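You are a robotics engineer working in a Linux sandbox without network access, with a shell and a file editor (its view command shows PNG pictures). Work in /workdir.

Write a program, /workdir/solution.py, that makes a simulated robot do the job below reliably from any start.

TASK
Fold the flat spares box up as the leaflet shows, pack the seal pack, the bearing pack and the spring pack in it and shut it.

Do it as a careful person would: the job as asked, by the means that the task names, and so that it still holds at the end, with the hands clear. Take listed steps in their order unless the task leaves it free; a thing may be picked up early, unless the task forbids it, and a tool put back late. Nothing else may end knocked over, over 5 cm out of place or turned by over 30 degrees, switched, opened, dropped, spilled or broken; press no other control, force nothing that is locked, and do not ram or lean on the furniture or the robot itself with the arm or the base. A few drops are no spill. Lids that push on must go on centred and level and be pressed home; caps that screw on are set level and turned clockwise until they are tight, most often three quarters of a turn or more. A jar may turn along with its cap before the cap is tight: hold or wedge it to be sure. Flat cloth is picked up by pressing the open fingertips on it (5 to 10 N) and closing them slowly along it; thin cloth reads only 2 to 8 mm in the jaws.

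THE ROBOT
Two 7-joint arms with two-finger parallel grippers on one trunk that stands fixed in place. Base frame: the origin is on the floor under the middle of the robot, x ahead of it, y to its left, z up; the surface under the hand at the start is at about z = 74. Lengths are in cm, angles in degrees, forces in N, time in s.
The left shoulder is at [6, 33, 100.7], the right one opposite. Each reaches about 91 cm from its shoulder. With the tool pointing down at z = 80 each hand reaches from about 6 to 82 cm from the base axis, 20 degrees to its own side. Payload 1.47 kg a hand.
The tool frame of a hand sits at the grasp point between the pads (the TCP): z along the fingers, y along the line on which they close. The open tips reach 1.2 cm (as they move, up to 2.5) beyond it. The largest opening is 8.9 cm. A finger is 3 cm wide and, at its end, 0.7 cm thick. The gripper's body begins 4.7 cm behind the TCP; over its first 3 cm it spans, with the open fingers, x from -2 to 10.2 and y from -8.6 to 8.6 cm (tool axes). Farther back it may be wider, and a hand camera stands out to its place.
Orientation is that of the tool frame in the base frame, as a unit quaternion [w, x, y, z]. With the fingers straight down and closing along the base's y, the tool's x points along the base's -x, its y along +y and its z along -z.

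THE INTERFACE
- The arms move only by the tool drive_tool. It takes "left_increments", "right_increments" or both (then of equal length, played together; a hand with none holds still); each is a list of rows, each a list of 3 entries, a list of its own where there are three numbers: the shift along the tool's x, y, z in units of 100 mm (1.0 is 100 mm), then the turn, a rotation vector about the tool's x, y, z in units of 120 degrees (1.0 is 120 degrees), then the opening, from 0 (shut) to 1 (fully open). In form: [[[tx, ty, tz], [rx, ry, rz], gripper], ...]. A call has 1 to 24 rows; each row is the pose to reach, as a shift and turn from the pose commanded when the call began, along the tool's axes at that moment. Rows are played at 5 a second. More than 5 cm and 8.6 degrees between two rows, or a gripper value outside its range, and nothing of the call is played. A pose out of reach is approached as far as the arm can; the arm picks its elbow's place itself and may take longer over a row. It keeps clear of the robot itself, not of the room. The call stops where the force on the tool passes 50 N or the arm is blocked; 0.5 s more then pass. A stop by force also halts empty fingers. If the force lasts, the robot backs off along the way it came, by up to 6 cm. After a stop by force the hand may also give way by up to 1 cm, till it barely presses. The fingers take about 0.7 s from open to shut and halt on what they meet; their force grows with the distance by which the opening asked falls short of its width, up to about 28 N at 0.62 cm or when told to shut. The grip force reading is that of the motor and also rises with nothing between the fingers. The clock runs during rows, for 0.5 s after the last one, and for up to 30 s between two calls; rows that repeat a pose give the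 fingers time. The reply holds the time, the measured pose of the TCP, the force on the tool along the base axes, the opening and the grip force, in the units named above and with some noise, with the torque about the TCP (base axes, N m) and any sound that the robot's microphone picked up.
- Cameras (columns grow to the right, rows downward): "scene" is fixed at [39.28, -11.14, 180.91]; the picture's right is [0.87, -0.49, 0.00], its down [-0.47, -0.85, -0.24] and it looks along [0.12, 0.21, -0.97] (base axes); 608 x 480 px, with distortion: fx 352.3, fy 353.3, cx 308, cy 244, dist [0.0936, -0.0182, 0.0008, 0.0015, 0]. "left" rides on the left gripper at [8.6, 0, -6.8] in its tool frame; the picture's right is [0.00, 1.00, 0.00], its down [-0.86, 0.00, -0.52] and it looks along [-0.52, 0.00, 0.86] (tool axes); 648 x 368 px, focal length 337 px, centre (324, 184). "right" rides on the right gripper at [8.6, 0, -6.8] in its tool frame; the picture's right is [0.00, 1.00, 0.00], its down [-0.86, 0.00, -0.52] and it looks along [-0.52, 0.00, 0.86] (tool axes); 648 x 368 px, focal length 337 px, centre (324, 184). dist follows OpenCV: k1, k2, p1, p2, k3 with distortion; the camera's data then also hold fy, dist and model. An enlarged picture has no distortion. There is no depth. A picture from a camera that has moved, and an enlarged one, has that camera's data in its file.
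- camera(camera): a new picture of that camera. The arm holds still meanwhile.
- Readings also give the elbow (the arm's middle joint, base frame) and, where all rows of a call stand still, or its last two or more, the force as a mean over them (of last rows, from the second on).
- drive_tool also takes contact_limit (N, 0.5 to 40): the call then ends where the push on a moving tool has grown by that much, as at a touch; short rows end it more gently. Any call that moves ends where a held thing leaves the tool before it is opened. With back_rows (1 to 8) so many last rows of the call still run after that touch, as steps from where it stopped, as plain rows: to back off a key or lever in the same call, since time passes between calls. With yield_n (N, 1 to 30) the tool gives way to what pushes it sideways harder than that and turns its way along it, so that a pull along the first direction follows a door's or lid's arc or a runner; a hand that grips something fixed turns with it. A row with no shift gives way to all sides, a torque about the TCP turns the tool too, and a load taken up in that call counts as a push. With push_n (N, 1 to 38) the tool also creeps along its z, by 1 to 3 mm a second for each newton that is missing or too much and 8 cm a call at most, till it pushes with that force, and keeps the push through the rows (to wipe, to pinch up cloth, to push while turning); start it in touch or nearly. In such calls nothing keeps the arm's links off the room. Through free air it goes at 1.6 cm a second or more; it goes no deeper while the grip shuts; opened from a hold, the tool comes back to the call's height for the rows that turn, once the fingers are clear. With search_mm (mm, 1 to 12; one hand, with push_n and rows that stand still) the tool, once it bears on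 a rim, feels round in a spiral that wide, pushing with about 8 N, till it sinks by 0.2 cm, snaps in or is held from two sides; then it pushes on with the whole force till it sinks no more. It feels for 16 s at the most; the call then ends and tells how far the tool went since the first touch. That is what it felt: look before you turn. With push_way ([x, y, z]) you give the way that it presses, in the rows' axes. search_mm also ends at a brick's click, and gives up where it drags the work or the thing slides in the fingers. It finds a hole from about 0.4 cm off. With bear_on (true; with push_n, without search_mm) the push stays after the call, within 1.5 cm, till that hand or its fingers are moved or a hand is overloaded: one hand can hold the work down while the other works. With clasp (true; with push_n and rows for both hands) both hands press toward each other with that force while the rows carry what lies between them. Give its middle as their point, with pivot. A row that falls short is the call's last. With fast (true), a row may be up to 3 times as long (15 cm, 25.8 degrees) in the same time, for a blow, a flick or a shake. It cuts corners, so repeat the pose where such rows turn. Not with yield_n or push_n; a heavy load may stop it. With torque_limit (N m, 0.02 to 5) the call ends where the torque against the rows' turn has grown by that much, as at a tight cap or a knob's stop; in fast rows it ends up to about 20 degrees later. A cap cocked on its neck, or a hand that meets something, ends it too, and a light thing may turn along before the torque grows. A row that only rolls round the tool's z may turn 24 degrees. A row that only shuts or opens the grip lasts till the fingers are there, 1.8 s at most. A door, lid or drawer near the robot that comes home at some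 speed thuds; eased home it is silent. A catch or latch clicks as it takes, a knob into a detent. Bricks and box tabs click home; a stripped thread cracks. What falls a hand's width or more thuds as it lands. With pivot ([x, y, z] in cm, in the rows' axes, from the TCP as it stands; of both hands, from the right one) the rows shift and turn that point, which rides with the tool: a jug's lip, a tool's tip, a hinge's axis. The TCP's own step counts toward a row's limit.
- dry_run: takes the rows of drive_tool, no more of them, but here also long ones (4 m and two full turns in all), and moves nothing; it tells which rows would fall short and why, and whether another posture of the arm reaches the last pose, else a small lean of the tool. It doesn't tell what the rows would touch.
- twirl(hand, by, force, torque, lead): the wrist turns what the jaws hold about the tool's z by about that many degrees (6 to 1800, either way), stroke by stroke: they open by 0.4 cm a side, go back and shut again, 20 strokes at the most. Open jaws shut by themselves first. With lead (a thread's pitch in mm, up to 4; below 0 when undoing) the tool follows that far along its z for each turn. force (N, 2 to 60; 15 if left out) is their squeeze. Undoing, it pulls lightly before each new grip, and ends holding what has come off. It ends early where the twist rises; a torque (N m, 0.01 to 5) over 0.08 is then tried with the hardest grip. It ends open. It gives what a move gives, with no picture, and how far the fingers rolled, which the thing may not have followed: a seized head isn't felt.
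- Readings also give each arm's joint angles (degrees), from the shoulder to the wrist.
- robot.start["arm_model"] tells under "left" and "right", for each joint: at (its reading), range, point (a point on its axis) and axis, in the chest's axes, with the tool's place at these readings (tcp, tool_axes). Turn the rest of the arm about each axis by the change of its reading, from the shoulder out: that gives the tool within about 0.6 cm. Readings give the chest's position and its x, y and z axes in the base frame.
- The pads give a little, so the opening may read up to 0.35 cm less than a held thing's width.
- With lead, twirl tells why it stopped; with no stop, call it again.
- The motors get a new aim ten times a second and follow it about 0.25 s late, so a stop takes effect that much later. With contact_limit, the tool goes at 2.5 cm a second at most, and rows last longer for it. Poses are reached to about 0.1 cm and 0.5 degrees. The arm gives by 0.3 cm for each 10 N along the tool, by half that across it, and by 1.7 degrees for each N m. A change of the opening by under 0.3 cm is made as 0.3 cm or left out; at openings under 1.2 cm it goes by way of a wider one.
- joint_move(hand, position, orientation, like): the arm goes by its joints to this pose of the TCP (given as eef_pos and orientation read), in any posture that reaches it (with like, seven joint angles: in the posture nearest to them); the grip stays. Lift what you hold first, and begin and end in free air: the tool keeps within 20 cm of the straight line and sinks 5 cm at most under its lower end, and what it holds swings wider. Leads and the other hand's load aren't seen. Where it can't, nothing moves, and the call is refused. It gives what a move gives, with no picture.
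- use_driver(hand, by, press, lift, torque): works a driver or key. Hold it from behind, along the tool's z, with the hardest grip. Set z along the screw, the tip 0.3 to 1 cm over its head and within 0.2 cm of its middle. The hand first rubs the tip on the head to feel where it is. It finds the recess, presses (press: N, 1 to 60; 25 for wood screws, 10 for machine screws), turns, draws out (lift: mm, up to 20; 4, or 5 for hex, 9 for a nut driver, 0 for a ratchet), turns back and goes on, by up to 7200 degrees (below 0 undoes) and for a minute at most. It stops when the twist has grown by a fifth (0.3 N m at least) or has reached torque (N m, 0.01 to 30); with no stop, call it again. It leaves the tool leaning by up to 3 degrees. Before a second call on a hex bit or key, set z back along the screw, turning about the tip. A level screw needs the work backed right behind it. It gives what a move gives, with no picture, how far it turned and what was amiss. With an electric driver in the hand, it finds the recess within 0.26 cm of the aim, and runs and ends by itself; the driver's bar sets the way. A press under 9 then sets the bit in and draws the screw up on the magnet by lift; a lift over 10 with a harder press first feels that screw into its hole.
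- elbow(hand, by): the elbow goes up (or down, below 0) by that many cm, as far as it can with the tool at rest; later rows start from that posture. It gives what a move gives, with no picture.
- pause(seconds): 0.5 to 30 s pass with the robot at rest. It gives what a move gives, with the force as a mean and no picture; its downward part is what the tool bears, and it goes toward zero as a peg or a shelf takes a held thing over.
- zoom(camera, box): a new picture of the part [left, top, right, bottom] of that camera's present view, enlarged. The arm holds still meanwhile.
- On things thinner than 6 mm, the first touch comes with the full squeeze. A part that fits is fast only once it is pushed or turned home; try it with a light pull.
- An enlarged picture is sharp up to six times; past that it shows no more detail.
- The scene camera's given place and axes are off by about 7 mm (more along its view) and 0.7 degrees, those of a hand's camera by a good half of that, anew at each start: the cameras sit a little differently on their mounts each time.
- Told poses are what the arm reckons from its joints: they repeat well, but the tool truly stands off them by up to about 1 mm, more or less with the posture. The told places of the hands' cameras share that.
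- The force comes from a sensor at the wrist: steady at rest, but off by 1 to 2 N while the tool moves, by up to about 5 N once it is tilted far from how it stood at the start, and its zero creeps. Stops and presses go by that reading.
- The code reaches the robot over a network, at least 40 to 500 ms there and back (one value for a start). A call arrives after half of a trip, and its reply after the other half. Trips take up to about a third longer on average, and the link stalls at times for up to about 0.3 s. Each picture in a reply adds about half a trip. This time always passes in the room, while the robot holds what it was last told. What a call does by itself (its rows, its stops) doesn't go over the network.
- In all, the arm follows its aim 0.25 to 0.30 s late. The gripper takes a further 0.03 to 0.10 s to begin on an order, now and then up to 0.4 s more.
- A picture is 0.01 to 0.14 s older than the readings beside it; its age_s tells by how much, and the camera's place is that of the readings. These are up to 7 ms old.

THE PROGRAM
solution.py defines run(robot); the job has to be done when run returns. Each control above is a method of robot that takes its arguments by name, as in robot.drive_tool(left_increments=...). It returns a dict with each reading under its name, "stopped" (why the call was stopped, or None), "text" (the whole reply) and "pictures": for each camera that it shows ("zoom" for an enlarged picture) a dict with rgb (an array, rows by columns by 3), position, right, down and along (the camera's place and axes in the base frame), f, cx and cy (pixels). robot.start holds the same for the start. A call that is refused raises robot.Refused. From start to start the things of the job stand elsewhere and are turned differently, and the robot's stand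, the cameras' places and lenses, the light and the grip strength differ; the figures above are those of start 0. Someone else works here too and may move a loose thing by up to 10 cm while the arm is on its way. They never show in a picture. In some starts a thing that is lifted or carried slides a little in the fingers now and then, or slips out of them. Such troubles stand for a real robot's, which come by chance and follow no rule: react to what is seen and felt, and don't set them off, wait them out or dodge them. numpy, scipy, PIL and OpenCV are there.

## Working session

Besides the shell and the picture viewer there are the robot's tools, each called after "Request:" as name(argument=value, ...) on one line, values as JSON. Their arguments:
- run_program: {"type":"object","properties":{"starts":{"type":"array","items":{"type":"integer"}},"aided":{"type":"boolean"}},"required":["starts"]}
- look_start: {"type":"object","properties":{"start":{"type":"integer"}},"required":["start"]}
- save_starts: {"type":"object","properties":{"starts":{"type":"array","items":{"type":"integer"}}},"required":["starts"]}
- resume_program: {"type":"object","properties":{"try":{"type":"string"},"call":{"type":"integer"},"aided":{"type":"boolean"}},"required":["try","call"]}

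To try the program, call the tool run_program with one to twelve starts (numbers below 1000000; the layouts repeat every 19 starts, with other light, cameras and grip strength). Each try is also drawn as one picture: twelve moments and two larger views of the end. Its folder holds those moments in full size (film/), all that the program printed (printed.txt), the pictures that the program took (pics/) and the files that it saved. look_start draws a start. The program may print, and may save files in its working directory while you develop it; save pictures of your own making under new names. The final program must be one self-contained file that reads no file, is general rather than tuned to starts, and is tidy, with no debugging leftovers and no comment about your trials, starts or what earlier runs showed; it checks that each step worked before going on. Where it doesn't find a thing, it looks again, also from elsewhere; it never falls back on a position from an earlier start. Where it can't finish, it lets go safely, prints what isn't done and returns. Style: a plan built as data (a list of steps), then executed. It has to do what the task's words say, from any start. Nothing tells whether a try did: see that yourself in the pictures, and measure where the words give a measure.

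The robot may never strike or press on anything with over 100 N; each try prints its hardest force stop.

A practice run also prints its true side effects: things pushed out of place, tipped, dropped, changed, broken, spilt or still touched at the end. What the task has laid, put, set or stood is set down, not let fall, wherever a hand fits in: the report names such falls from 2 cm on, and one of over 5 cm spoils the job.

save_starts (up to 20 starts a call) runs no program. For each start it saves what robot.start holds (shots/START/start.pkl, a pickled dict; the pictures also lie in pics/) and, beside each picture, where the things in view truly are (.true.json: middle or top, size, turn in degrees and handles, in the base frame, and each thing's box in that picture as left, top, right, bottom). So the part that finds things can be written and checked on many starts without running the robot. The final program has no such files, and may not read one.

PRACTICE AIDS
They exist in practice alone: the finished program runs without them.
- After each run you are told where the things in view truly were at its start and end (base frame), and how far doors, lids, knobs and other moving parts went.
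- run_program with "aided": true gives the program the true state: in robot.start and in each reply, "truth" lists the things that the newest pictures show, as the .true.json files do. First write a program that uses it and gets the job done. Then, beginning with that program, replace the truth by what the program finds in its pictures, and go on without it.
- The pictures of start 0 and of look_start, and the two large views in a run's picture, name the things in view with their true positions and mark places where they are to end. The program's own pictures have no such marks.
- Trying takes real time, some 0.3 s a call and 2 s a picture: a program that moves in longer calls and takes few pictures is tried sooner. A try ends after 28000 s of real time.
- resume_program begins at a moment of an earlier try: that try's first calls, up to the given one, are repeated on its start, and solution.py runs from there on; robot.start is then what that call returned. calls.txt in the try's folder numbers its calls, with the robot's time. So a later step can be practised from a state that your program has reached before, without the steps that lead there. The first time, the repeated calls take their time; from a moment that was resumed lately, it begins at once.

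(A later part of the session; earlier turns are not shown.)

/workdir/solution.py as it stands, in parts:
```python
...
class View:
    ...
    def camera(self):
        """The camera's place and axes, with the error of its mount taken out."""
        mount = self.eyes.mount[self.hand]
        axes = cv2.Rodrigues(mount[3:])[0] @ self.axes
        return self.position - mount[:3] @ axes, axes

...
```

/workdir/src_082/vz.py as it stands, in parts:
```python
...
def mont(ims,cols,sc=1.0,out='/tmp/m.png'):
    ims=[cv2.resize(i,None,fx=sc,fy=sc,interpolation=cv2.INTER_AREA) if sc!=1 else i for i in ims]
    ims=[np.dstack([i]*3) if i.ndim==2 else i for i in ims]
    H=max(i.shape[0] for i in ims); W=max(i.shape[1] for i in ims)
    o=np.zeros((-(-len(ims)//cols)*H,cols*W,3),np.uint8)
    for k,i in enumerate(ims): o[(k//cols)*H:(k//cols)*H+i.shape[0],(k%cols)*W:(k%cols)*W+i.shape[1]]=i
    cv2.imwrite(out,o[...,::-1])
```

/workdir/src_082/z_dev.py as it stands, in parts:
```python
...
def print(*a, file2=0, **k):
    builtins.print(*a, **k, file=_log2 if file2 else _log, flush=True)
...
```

View /tmp/m.png

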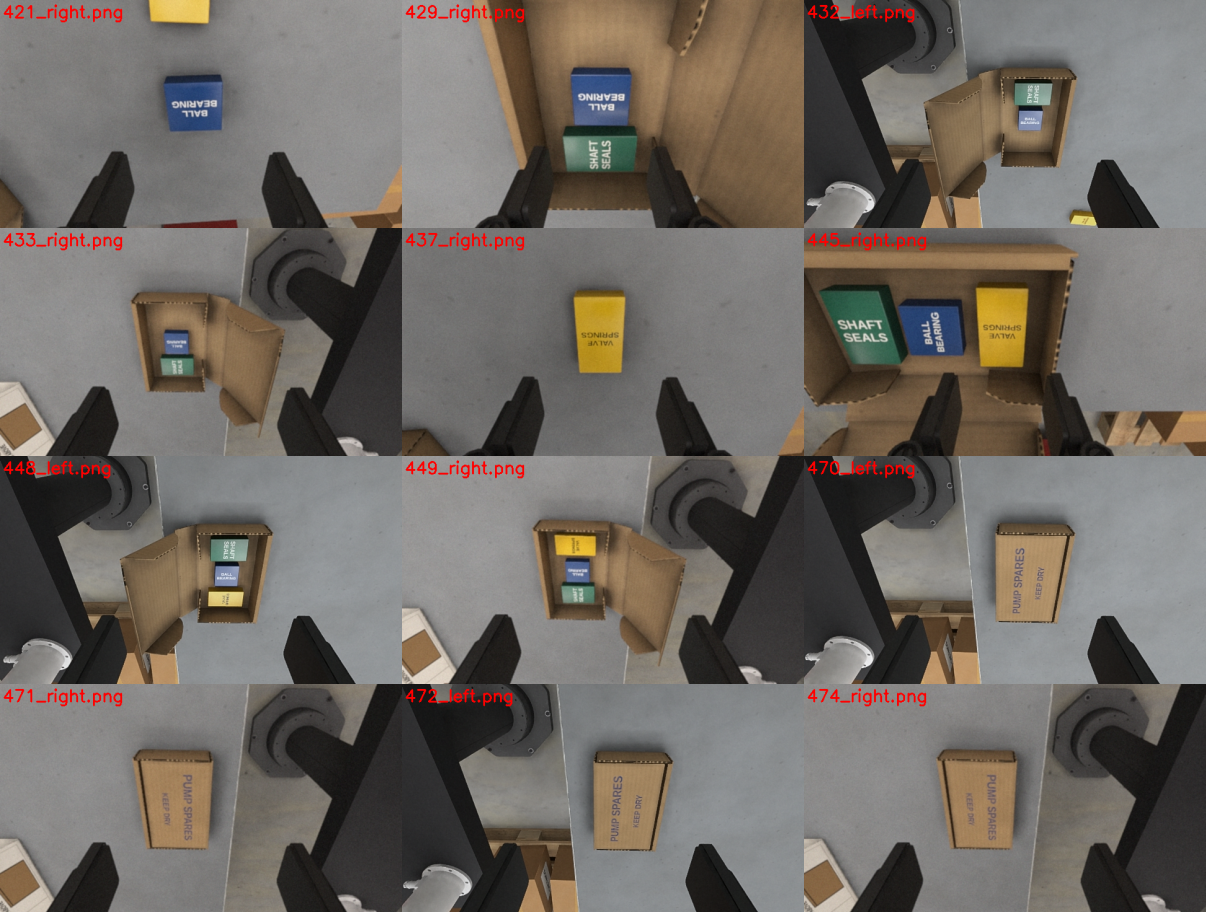

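```bash
cd /workdir; ls runs/082_start211/pics | grep png | sed -n 20,75p | tr '\n' ' '; echo; cat > /tmp/t.py <<'EOF'
exec(open('/workdir/src/pv.py').read())
import sys
run,a,b=sys.argv[1],int(sys.argv[2]),int(sys.argv[3]); cam=sys.argv[4] if len(sys.argv)>4 else ''
fs=[f for f in sorted(glob.glob(f'/workdir/runs/{run}/pics/*{cam}.png')) if a<=int(os.path.basename(f)[:3])<=b][:16]
ims=[]
for f in fs:
    im=cv2.imread(f)[...,::-1].copy(); cv2.putText(im,os.path.basename(f),(4,28),0,0.9,(255,0,0),2); ims.append(im)
mont(ims,4 if len(ims)>9 else 3,0.48 if len(ims)>9 else 0.6)
EOF
cp /tmp/t.py src/show.py; awk '{printf "%s:%s:%s ", $1,int($2),substr($4,1,1)}' runs/082_start211/calls.txt | cut -c1-1700
```

```text
085_left.png 086_right.png 095_left.png 096_right.png 098_left.png 100_right.png 102_left.png 103_right.png 105_left.png 106_right.png 109_left.png 110_right.png 112_left.png 113_right.png 115_left.png 116_right.png 123_left.png 124_right.png 136_left.png 137_right.png 145_left.png 146_right.png 153_left.png 154_right.png 166_left.png 167_right.png 178_left.png 179_right.png 184_left.png 185_right.png 192_left.png 193_right.png 201_left.png 202_right.png 211_left.png 212_right.png 217_left.png 218_right.png 225_left.png 226_right.png 234_left.png 235_right.png 243_left.png 244_right.png 249_left.png 250_right.png 257_left.png 258_right.png 271_left.png 272_right.png 286_left.png 287_right.png 296_left.png 297_right.png 304_left.png 305_right.png 
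1:5:j 2:10:j 3:12:d 4:12:c 5:12:c 6:14:d 7:14:c 8:15:c 9:22:d 10:24:d 11:24:c 12:26:d 13:27:d 14:29:d 15:31:d 16:32:d 17:34:d 18:35:d 19:39:d 20:40:c 21:41:d 22:43:d 23:45:d 24:48:d 25:49:d 26:50:d 27:52:d 28:53:d 29:55:d 30:56:d 31:60:d 32:60:c 33:61:c 34:62:d 35:63:c 36:63:c 37:67:d 38:69:d 39:70:d 40:74:d 41:75:d 42:77:d 43:77:c 44:78:c 45:81:d 46:82:d 47:83:d 48:87:d 49:88:d 50:90:d 51:90:c 52:91:c 53:94:d 54:95:d 55:97:d 56:100:d 57:101:d 58:104:d 59:104:c 60:104:c 61:108:d 62:109:d 63:110:d 64:114:d 65:115:d 66:118:d 67:118:c 68:118:c 69:121:d 70:122:d 71:124:d 72:127:d 73:128:d 74:131:d 75:131:c 76:131:c 77:134:d 78:134:c 79:135:c 80:136:d 81:136:c 82:137:c 83:141:d 84:141:c 85:141:c 86:145:d 87:145:c 88:146:c 89:148:d 90:148:c 91:149:c 92:151:d 93:151:c 94:151:c 95:153:d 96:156:d 97:159:d 98:161:d 99:161:c 100:162:c 101:163:d 102:165:d 103:166:d 104:168:d 105:170:d 106:174:d 107:176:d 108:179:d 109:182:d 110:182:c 111:183:c 112:185:d 113:189:d 114:205:p 115:207:d 116:209:d 117:209:c 118:210:c 119:212:d 120:214:d 121:217:d 122:220:d 123:223:d 124:223:c 125:223:c 126:225:d 127:227:d 128:228:d 129:230:d 130:232:d 131:236:d 132:238:d 133:240:d 134:243:d 135:243:c 136:244:c 137:246:d 138:250:d 139:252:d 140:253:d 141:255:d 142:256:d 143:258:d 144:259:d 145:261:d 146:261:c 147:262:c 148:265:d 149:268:d 150:270:d 151:270:c 152:271:c 153:273:d 154:277:d 155:293:p 156:295:d 157:297:d 158:298:c 159:298:c 160:301:d 161:311:d 162:312:d 163:313:p 164:316:d 165:318:d 166:318:c 167:318:c 168:321:d 169:331:d 170:332:d 171:345:p 172:347:d 173:349:d 174:350:c 175:350:c 176:352:d 177:355:d 178:357:d 179:359:d 180:359:c 181:359:c 182:361:d 183:363:d 184:367:d 185:370:d 186:372:d 187:
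```

```bash
cd /workdir/src && ./py show.py 082_start211 115 185
```

```text
(no output)
```

View /tmp/m.png

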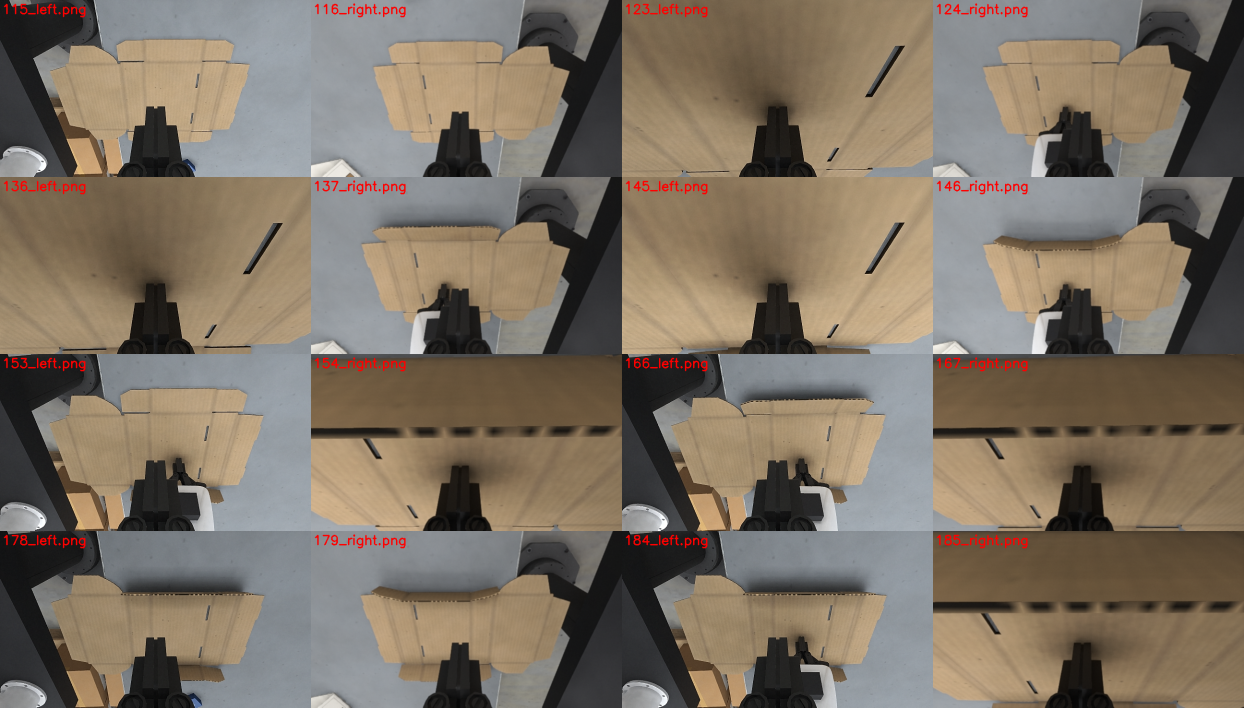

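```bash
cd /workdir && cat > src/peek.py <<'EOF'
import numpy as np
def run(robot):
    s = robot.start
    print(s.get('text', '')[:1500])
    for cam in ('scene', 'left', 'right'):
        r = robot.camera(camera=cam)
        print(cam, [(t['name'].replace('flat spares box', ''), round(t['now'], 1)) for t in r.get('truth') or [] if 'now' in t and abs(t['now']) > 0.5],
              [(t['centre'], t['yaw']) for t in r.get('truth') or [] if t['name'] == 'flat spares box'])
    r = robot.pause(seconds=1)
    print({k: r[k] for k in r if 'force' in k or 'eef' in k})
EOF
cp src/peek.py solution.py; awk '{printf "%s:%s:%s ", $1,int($2),substr($4,1,1)}' runs/082_start218/calls.txt | cut -c1-1100; ls runs/082_start218/pics | grep png | head -44 | tr '\n' ' '
```

```text
1:5:j 2:10:j 3:11:d 4:11:c 5:12:c 6:13:d 7:13:c 8:13:c 9:18:d 10:18:c 11:19:d 12:21:d 13:23:d 14:24:d 15:25:d 16:27:d 17:28:d 18:29:d 19:31:d 20:32:d 21:34:d 22:34:c 23:34:c 24:36:d 25:36:c 26:36:c 27:40:d 28:41:d 29:42:d 30:46:d 31:47:d 32:49:d 33:49:c 34:49:c 35:52:d 36:53:d 37:54:d 38:58:d 39:59:d 40:61:d 41:61:c 42:61:c 43:64:d 44:66:d 45:67:d 46:70:d 47:71:d 48:74:d 49:74:c 50:74:c 51:77:d 52:78:d 53:79:d 54:83:d 55:84:d 56:86:d 57:86:c 58:86:c 59:89:d 60:91:d 61:92:d 62:95:d 63:97:d 64:99:d 65:99:c 66:99:c 67:102:d 68:103:d 69:105:d 70:106:d 71:107:d 72:109:d 73:110:d 74:112:d 75:113:d 76:114:d 77:117:d 78:118:j 79:118:c 80:119:c 81:121:d 82:123:d 83:124:d 84:127:d 85:128:d 86:131:d 87:131:c 88:131:c 89:134:d 90:135:d 91:137:d 92:140:d 93:141:d 94:143:d 95:144:c 96:144:c 97:146:d 98:147:d 99:149:d 100:152:d 101:153:d 102:155:d 103:155:c 104:156:c 105:158:d 106:158:c 107:158:c 108:160:d 109:160:c 110:160:c 111:164:d 112:164:c 113:164:c 114:168:d 115:168:c 116:168:c 117:170:d 118:171:c 119:171:c 120:172:d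 121:172:c 122:173:c 123:174:d 124:176:j 125:179:d 126:182:d 127:184:d 128:1
000_left.png 000_right.png 000_scene.png 006_left.png 007_right.png 009_left.png 010_right.png 013_right.png 027_left.png 028_right.png 031_left.png 032_right.png 041_left.png 042_right.png 051_left.png 052_right.png 061_left.png 062_right.png 071_left.png 072_right.png 081_left.png 082_right.png 098_left.png 099_right.png 108_left.png 109_right.png 118_left.png 119_right.png 127_left.png 128_right.png 130_left.png 131_right.png 133_left.png 134_right.png 137_left.png 138_right.png 140_left.png 141_right.png 143_left.png 144_right.png 146_left.png 147_right.png 155_left.png 156_right.png 
```

Request:
resume_program(try="082_start211", call=138, aided=true)

```text
start 211: the program ran to its end; ended at 254 s after 4 calls; force stops 1, the hardest at 50 N; side effects: sb box is still touched; sb box right side is still touched; picture: runs/083_start211/film.png
truly, at the start (base frame, cm): flat spares box middle [58.1, 18.1, 74.1], turned 168.0 degrees; seal pack middle [44.3, 39.5, 74.9], turned -139.0 degrees; flat spares box inside top [58.1, 17.9, 74.3], turned 168.0 degrees; bearing pack middle [44.6, -15.8, 74.9], turned -55.0 degrees; spring pack middle [43.3, -27.6, 74.9], turned -7.0 degrees; flat spares box lid flap middle [52.8, -6.3, 74.1], turned to 0.0 degrees (shut 90.0, open 0.0); flat spares box right lid wing middle [43.2, 3.5, 74.1], turned to 0.0 degrees (shut 90.0, open 0.0); flat spares box lid middle [54.5, 1.4, 74.1], turned to -0.0 degrees (shut 90.0, open 0.0); flat spares box right side middle [45.8, 20.8, 74.1], turned to 0.0 degrees (shut 90.0, open 0.0); flat spares box right front ear middle [47.8, 29.6, 74.1], turned to -0.0 degrees (shut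 90.0, open 0.0); flat spares box right back ear middle [44.0, 12.2, 74.1], turned to 0.0 degrees (shut 90.0, open 0.0); flat spares box left lid wing middle [65.6, -1.4, 74.1], turned to 0.0 degrees (shut 90.0, open 0.0); flat spares box back wall middle [56.2, 9.5, 74.1], turned to -0.0 degrees (shut 90.0, open 0.0); flat spares box front wall middle [60.0, 26.7, 74.1], turned to -0.0 degrees (shut 90.0, open 0.0); flat spares box wall top middle [60.6, 29.4, 74.1], turned to -0.0 degrees (shut 90.0, open 0.0); flat spares box inner wall middle [61.2, 32.0, 74.1], turned to -0.0 degrees (shut 90.0, open 0.0)
truly, at the end (base frame, cm): flat spares box middle [51.3, -10.7, 74.1], turned 90.0 degrees; seal pack middle [44.3, 39.5, 74.9], turned -139.0 degrees; flat spares box inside top [51.1, -10.7, 74.3], turned 90.0 degrees; bearing pack middle [56.8, -36.3, 74.9], turned -54.0 degrees; spring pack middle [43.0, -40.7, 74.9], turned -7.0 degrees; flat spares box right side middle [51.3, -2.2, 75.9], turned to 132.9 degrees (shut 90.0, open 0.0); flat spares box left side middle [51.2, -21.0, 76.6], turned to 87.4 degrees (shut 90.0, open 0.0); flat spares box right back ear middle [42.5, -2.1, 75.9], turned to -0.1 degrees (shut 90.0, open 0.0); flat spares box front wall middle [60.1, -10.7, 74.2], turned to 0.1 degrees (shut 90.0, open 0.0); flat spares box back wall middle [42.4, -10.7, 74.2], turned to 0.0 degrees (shut 90.0, open 0.0); flat spares box right front ear middle [60.3, -2.2, 75.9], turned to -0.1 degrees (shut 90.0, open 0.0); flat spares box wall top middle [62.8, -10.7, 74.2], turned to 0.1 degrees (shut 90.0, open 0.0); flat spares box left front ear middle [60.1, -21.7, 76.5], turned to -13.2 degrees (shut 90.0, open 0.0); flat spares box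 inner wall middle [65.5, -10.8, 74.2], turned to -0.0 degrees (shut 90.0, open 0.0); flat spares box lid middle [34.1, -10.6, 74.1], turned to -0.1 degrees (shut 90.0, open 0.0); flat spares box right lid wing middle [33.9, 0.8, 74.2], turned to 0.2 degrees (shut 90.0, open 0.0)
truly, parts that move: flat spares box lid flap turns from 90 (shut) to 0 (open) degrees: 0 at the start, 0 to 0 on the way, 0 at the end; flat spares box right lid wing turns from 90 (shut) to 0 (open) degrees: 0 at the start, 0 to 0.2 on the way, 0.2 at the end; flat spares box lid turns from 90 (shut) to 0 (open) degrees: -0 at the start, -0.1 to -0 on the way, -0.1 at the end; flat spares box right side turns from 90 (shut) to 0 (open) degrees: 0 at the start, 0 to 133.1 on the way, 132.9 at the end; flat spares box right front ear turns from 90 (shut) to 0 (open) degrees: -0 at the start, -0.1 to -0 on the way, -0.1 at the end; flat spares box right back ear turns from 90 (shut) to 0 (open) degrees: 0 at the start, -0.1 to 0.2 on the way, -0.1 at the end; flat spares box left lid wing turns from 90 (shut) to 0 (open) degrees: 0 at the start, 0 to 0 on the way, 0 at the end; flat spares box back wall turns from 90 (shut) to 0 (open) degrees: -0 at the start, -0 to -0 on the way, 0 at the end
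t: 250.8
left_eef_pos: [51.38, -1.13, 79.09]
left_orientation: [0.001, 0.704, 0.71, 0.004]
left_ft_force: [0.2, 1.3, 2.9]
left_torque: [-0.06, 0.0, -0.02]
left_finger_gap: 0.0
left_grasp_force: 20.7
left_joint angles: [48.0, 32.0, -12.2, 104.6, 8.7, 44.1, 121.9]
left_elbow: [20.1, 19.0, 122.81]
right_eef_pos: [51.31, -12.56, 77.01]
right_orientation: [0.091, -0.698, 0.705, 0.084]
right_ft_force: [-0.7, -0.9, 2.8]
right_torque: [-0.03, 0.07, 0.0]
right_finger_gap: 0.0
right_grasp_force: 22.6
right_joint angles: [41.0, 23.2, -19.7, 125.5, 40.3, 32.7, 79.4]
right_elbow: [19.31, -23.81, 125.69]
left joints allow a turn about the tool's z of: [340.0, -80.0]
chest position: [0.0, 0.01, 100.69]
chest axes: [[1.0, -0.0001, 0.0], [0.0001, 1.0, 0.0001], [0.0, -0.0001, 1.0]]
stops so far: 1, the hardest at 50 N
stopped in row 17 (right hand): the force on the tool passed its limit at 50 N (the readings are from after the stop); the commanded pose is now the measured one
scene [(' right side', 132.9), (' left side', 87.4), (' left back ear', -13.1), (' left front ear', -13.2)] [([51.3, -10.7, 74.1], 90.0)]
left [(' right side', 132.9), (' left side', 87.4), (' left back ear', -13.1), (' left front ear', -13.2)] [([51.3, -10.7, 74.1], 90.0)]
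right [(' right side', 132.9), (' left side', 87.4), (' left front ear', -13.2)] [([51.3, -10.7, 74.1], 90.0)]
{'left_eef_pos': [51.38, -1.11, 79.06], 'left_ft_force': [0.2, 1.2, 2.7], 'left_mean force': [0.27, 1.22, 2.61], 'left_grasp_force': 21.9, 'right_eef_pos': [51.32, -12.55, 77.01], 'right_ft_force': [-1.1, -1.7, 3.6], 'right_mean force': [-1.13, -1.7, 3.51], 'right_grasp_force': 21.7}
```

```bash
cd /workdir && cp solution_082.py solution.py && cmp solution.py runs/082_start211/solution.py && echo "restored: identical to the build tried in run 082"; for s in 210 212 213 214 215 221; do echo $s $(ls runs/082_start$s/pics | grep png | awk -F'[_.]' '{n[NR]=$1+0; h[NR]=substr($2,1,1)} END{for(i=1;i<=NR;i++){p=(h[i]=="l" && h[i+1]=="r" && n[i+1]-n[i]<=2)||(h[i]=="r" && h[i-1]=="l" && n[i]-n[i-1]<=2); if(!p && n[i]>0) printf "%d%s ", n[i],h[i]}}'); done
```

```text
restored: identical to the build tried in run 082
210 13r 26l 40r 58r 64l 423l 431l 438l 448l 456r 465r
212 13r 24r 361l 369l 377r 389r 391r 400r 408r 417r
213 13r 28r 30r 45l 405l 414l 421r 429r 437r 445r
214 312l 320l 328r 336r 344r 356r 358r 367r
215 27l 40r 51r 380l 388l 395r 407r 415r 423r 431r 438r 447r
221 13r 326l 335l 342r 355r 357r 365r 372r 381r
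```

```bash
cd /workdir/src && cat > /tmp/t.py <<'EOF'
exec(open('/workdir/src/pv.py').read())
L=[(212,('377_right','389_right','391_right','400_right')),(214,('344_right','356_right','358_right','367_right')),(221,('342_right','355_right','357_right','365_right')),(213,('013_right','028_right','030_right','045_left')),(210,('040_right','058_right','064_left','026_left'))]
ims=[]
for s,ns in L:
    for n in ns:
        im=cv2.imread(f'/workdir/runs/082_start{s}/pics/{n}.png')[...,::-1].copy(); cv2.putText(im,f'{s} {n}',(4,28),0,0.9,(255,0,0),2); ims.append(im)
mont(ims,4,0.46)
EOF
./py /tmp/t.py
```

```text
(no output)
```

View /tmp/m.png

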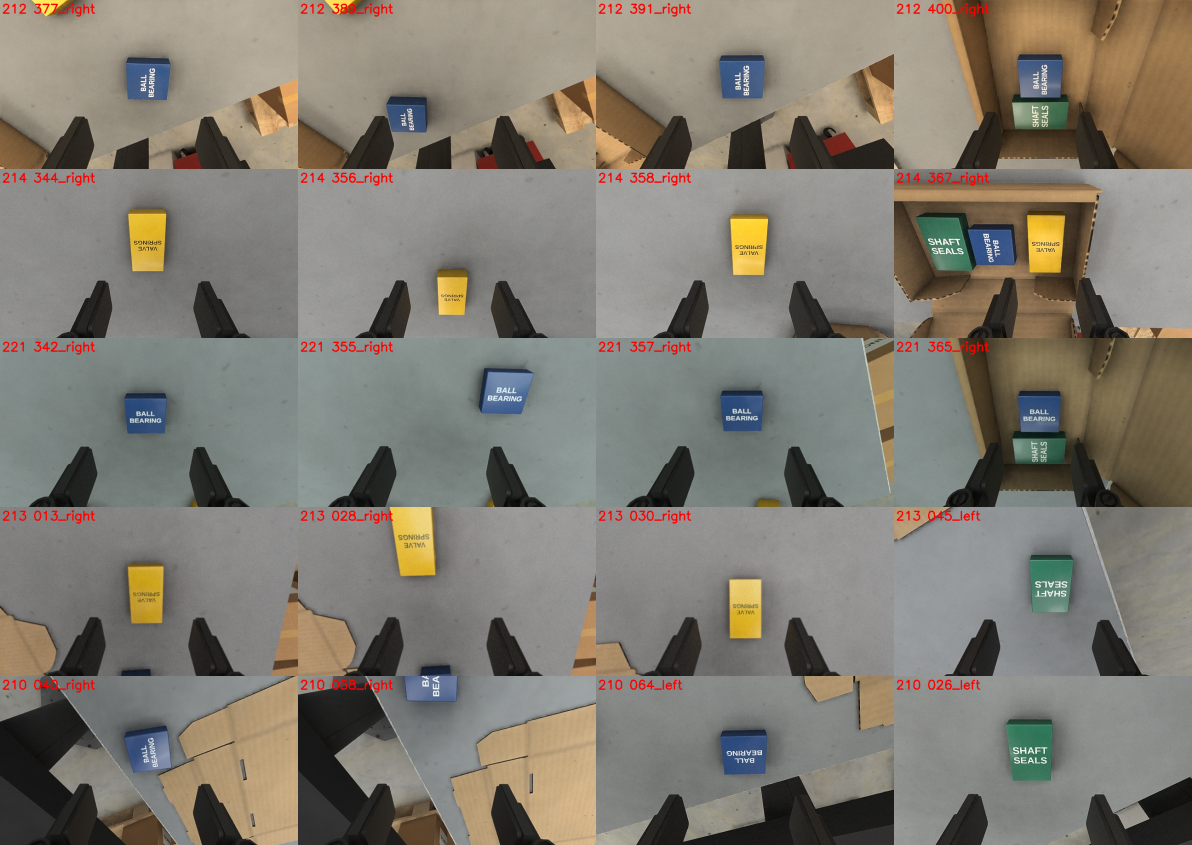

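```bash
cd /workdir/src && ./py show.py 082_start215 378 420
```

```text
(no output)
```

View /tmp/m.png

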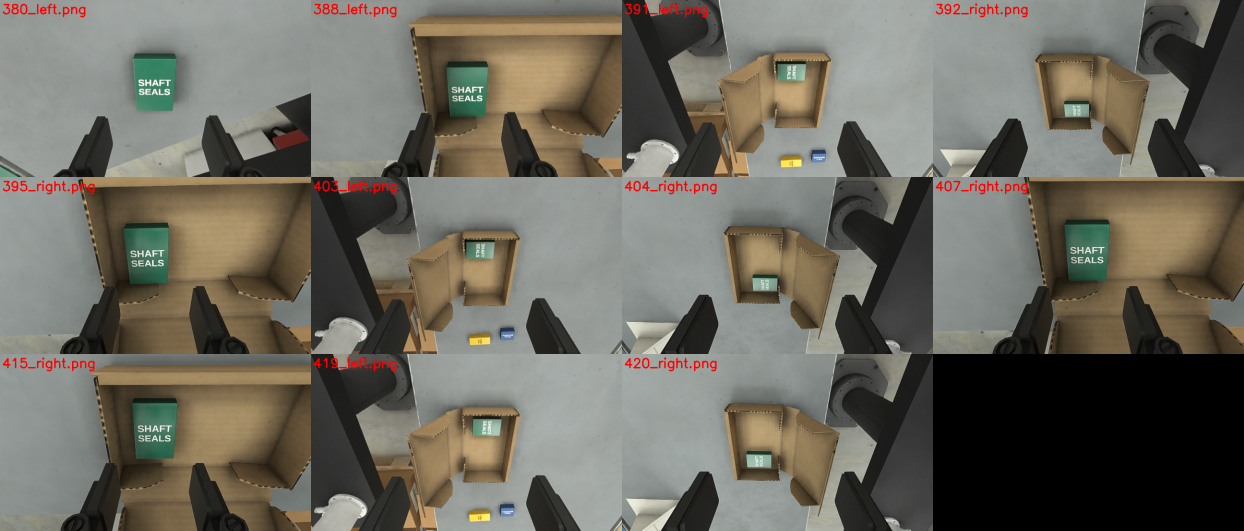

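```bash
cd /workdir && python3 - <<'EOF'
import ast,re,collections
s=open('solution.py').read(); t=ast.parse(s)
defs=[n.name for n in ast.walk(t) if isinstance(n,(ast.FunctionDef,ast.ClassDef)) and not n.name.startswith('__')]
defs+=[x.id for n in t.body if isinstance(n,ast.Assign) for tg in n.targets for x in ast.walk(tg) if isinstance(x,ast.Name)]
defs+=[a.asname or a.name for n in t.body if isinstance(n,(ast.Import,ast.ImportFrom)) for a in n.names]
used=collections.Counter([n.id for n in ast.walk(t) if isinstance(n,ast.Name) and isinstance(n.ctx,ast.Load)]+[n.attr for n in ast.walk(t) if isinstance(n,ast.Attribute)])
print('unused:',[d for d in defs if not used[d]])
for f in ast.walk(t):
    if isinstance(f,ast.FunctionDef):
        loads={n.id for n in ast.walk(f) if isinstance(n,ast.Name) and isinstance(n.ctx,ast.Load)}
        names={n.id for n in ast.walk(f) if isinstance(n,ast.Name) and isinstance(n.ctx,ast.Store)}|{a.arg for a in f.args.args}
        u=names-loads-{'_','self'}
        if u: print(f.name,u)
print(re.findall(r'.*(?:open\(|pickle|truth|sleep|TODO|trial|\brun \d|start \d).*',s), len(s.splitlines()))
EOF
cmp solution.py solution_082.py
```

```text
unused: ['run']
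[] 1715
```

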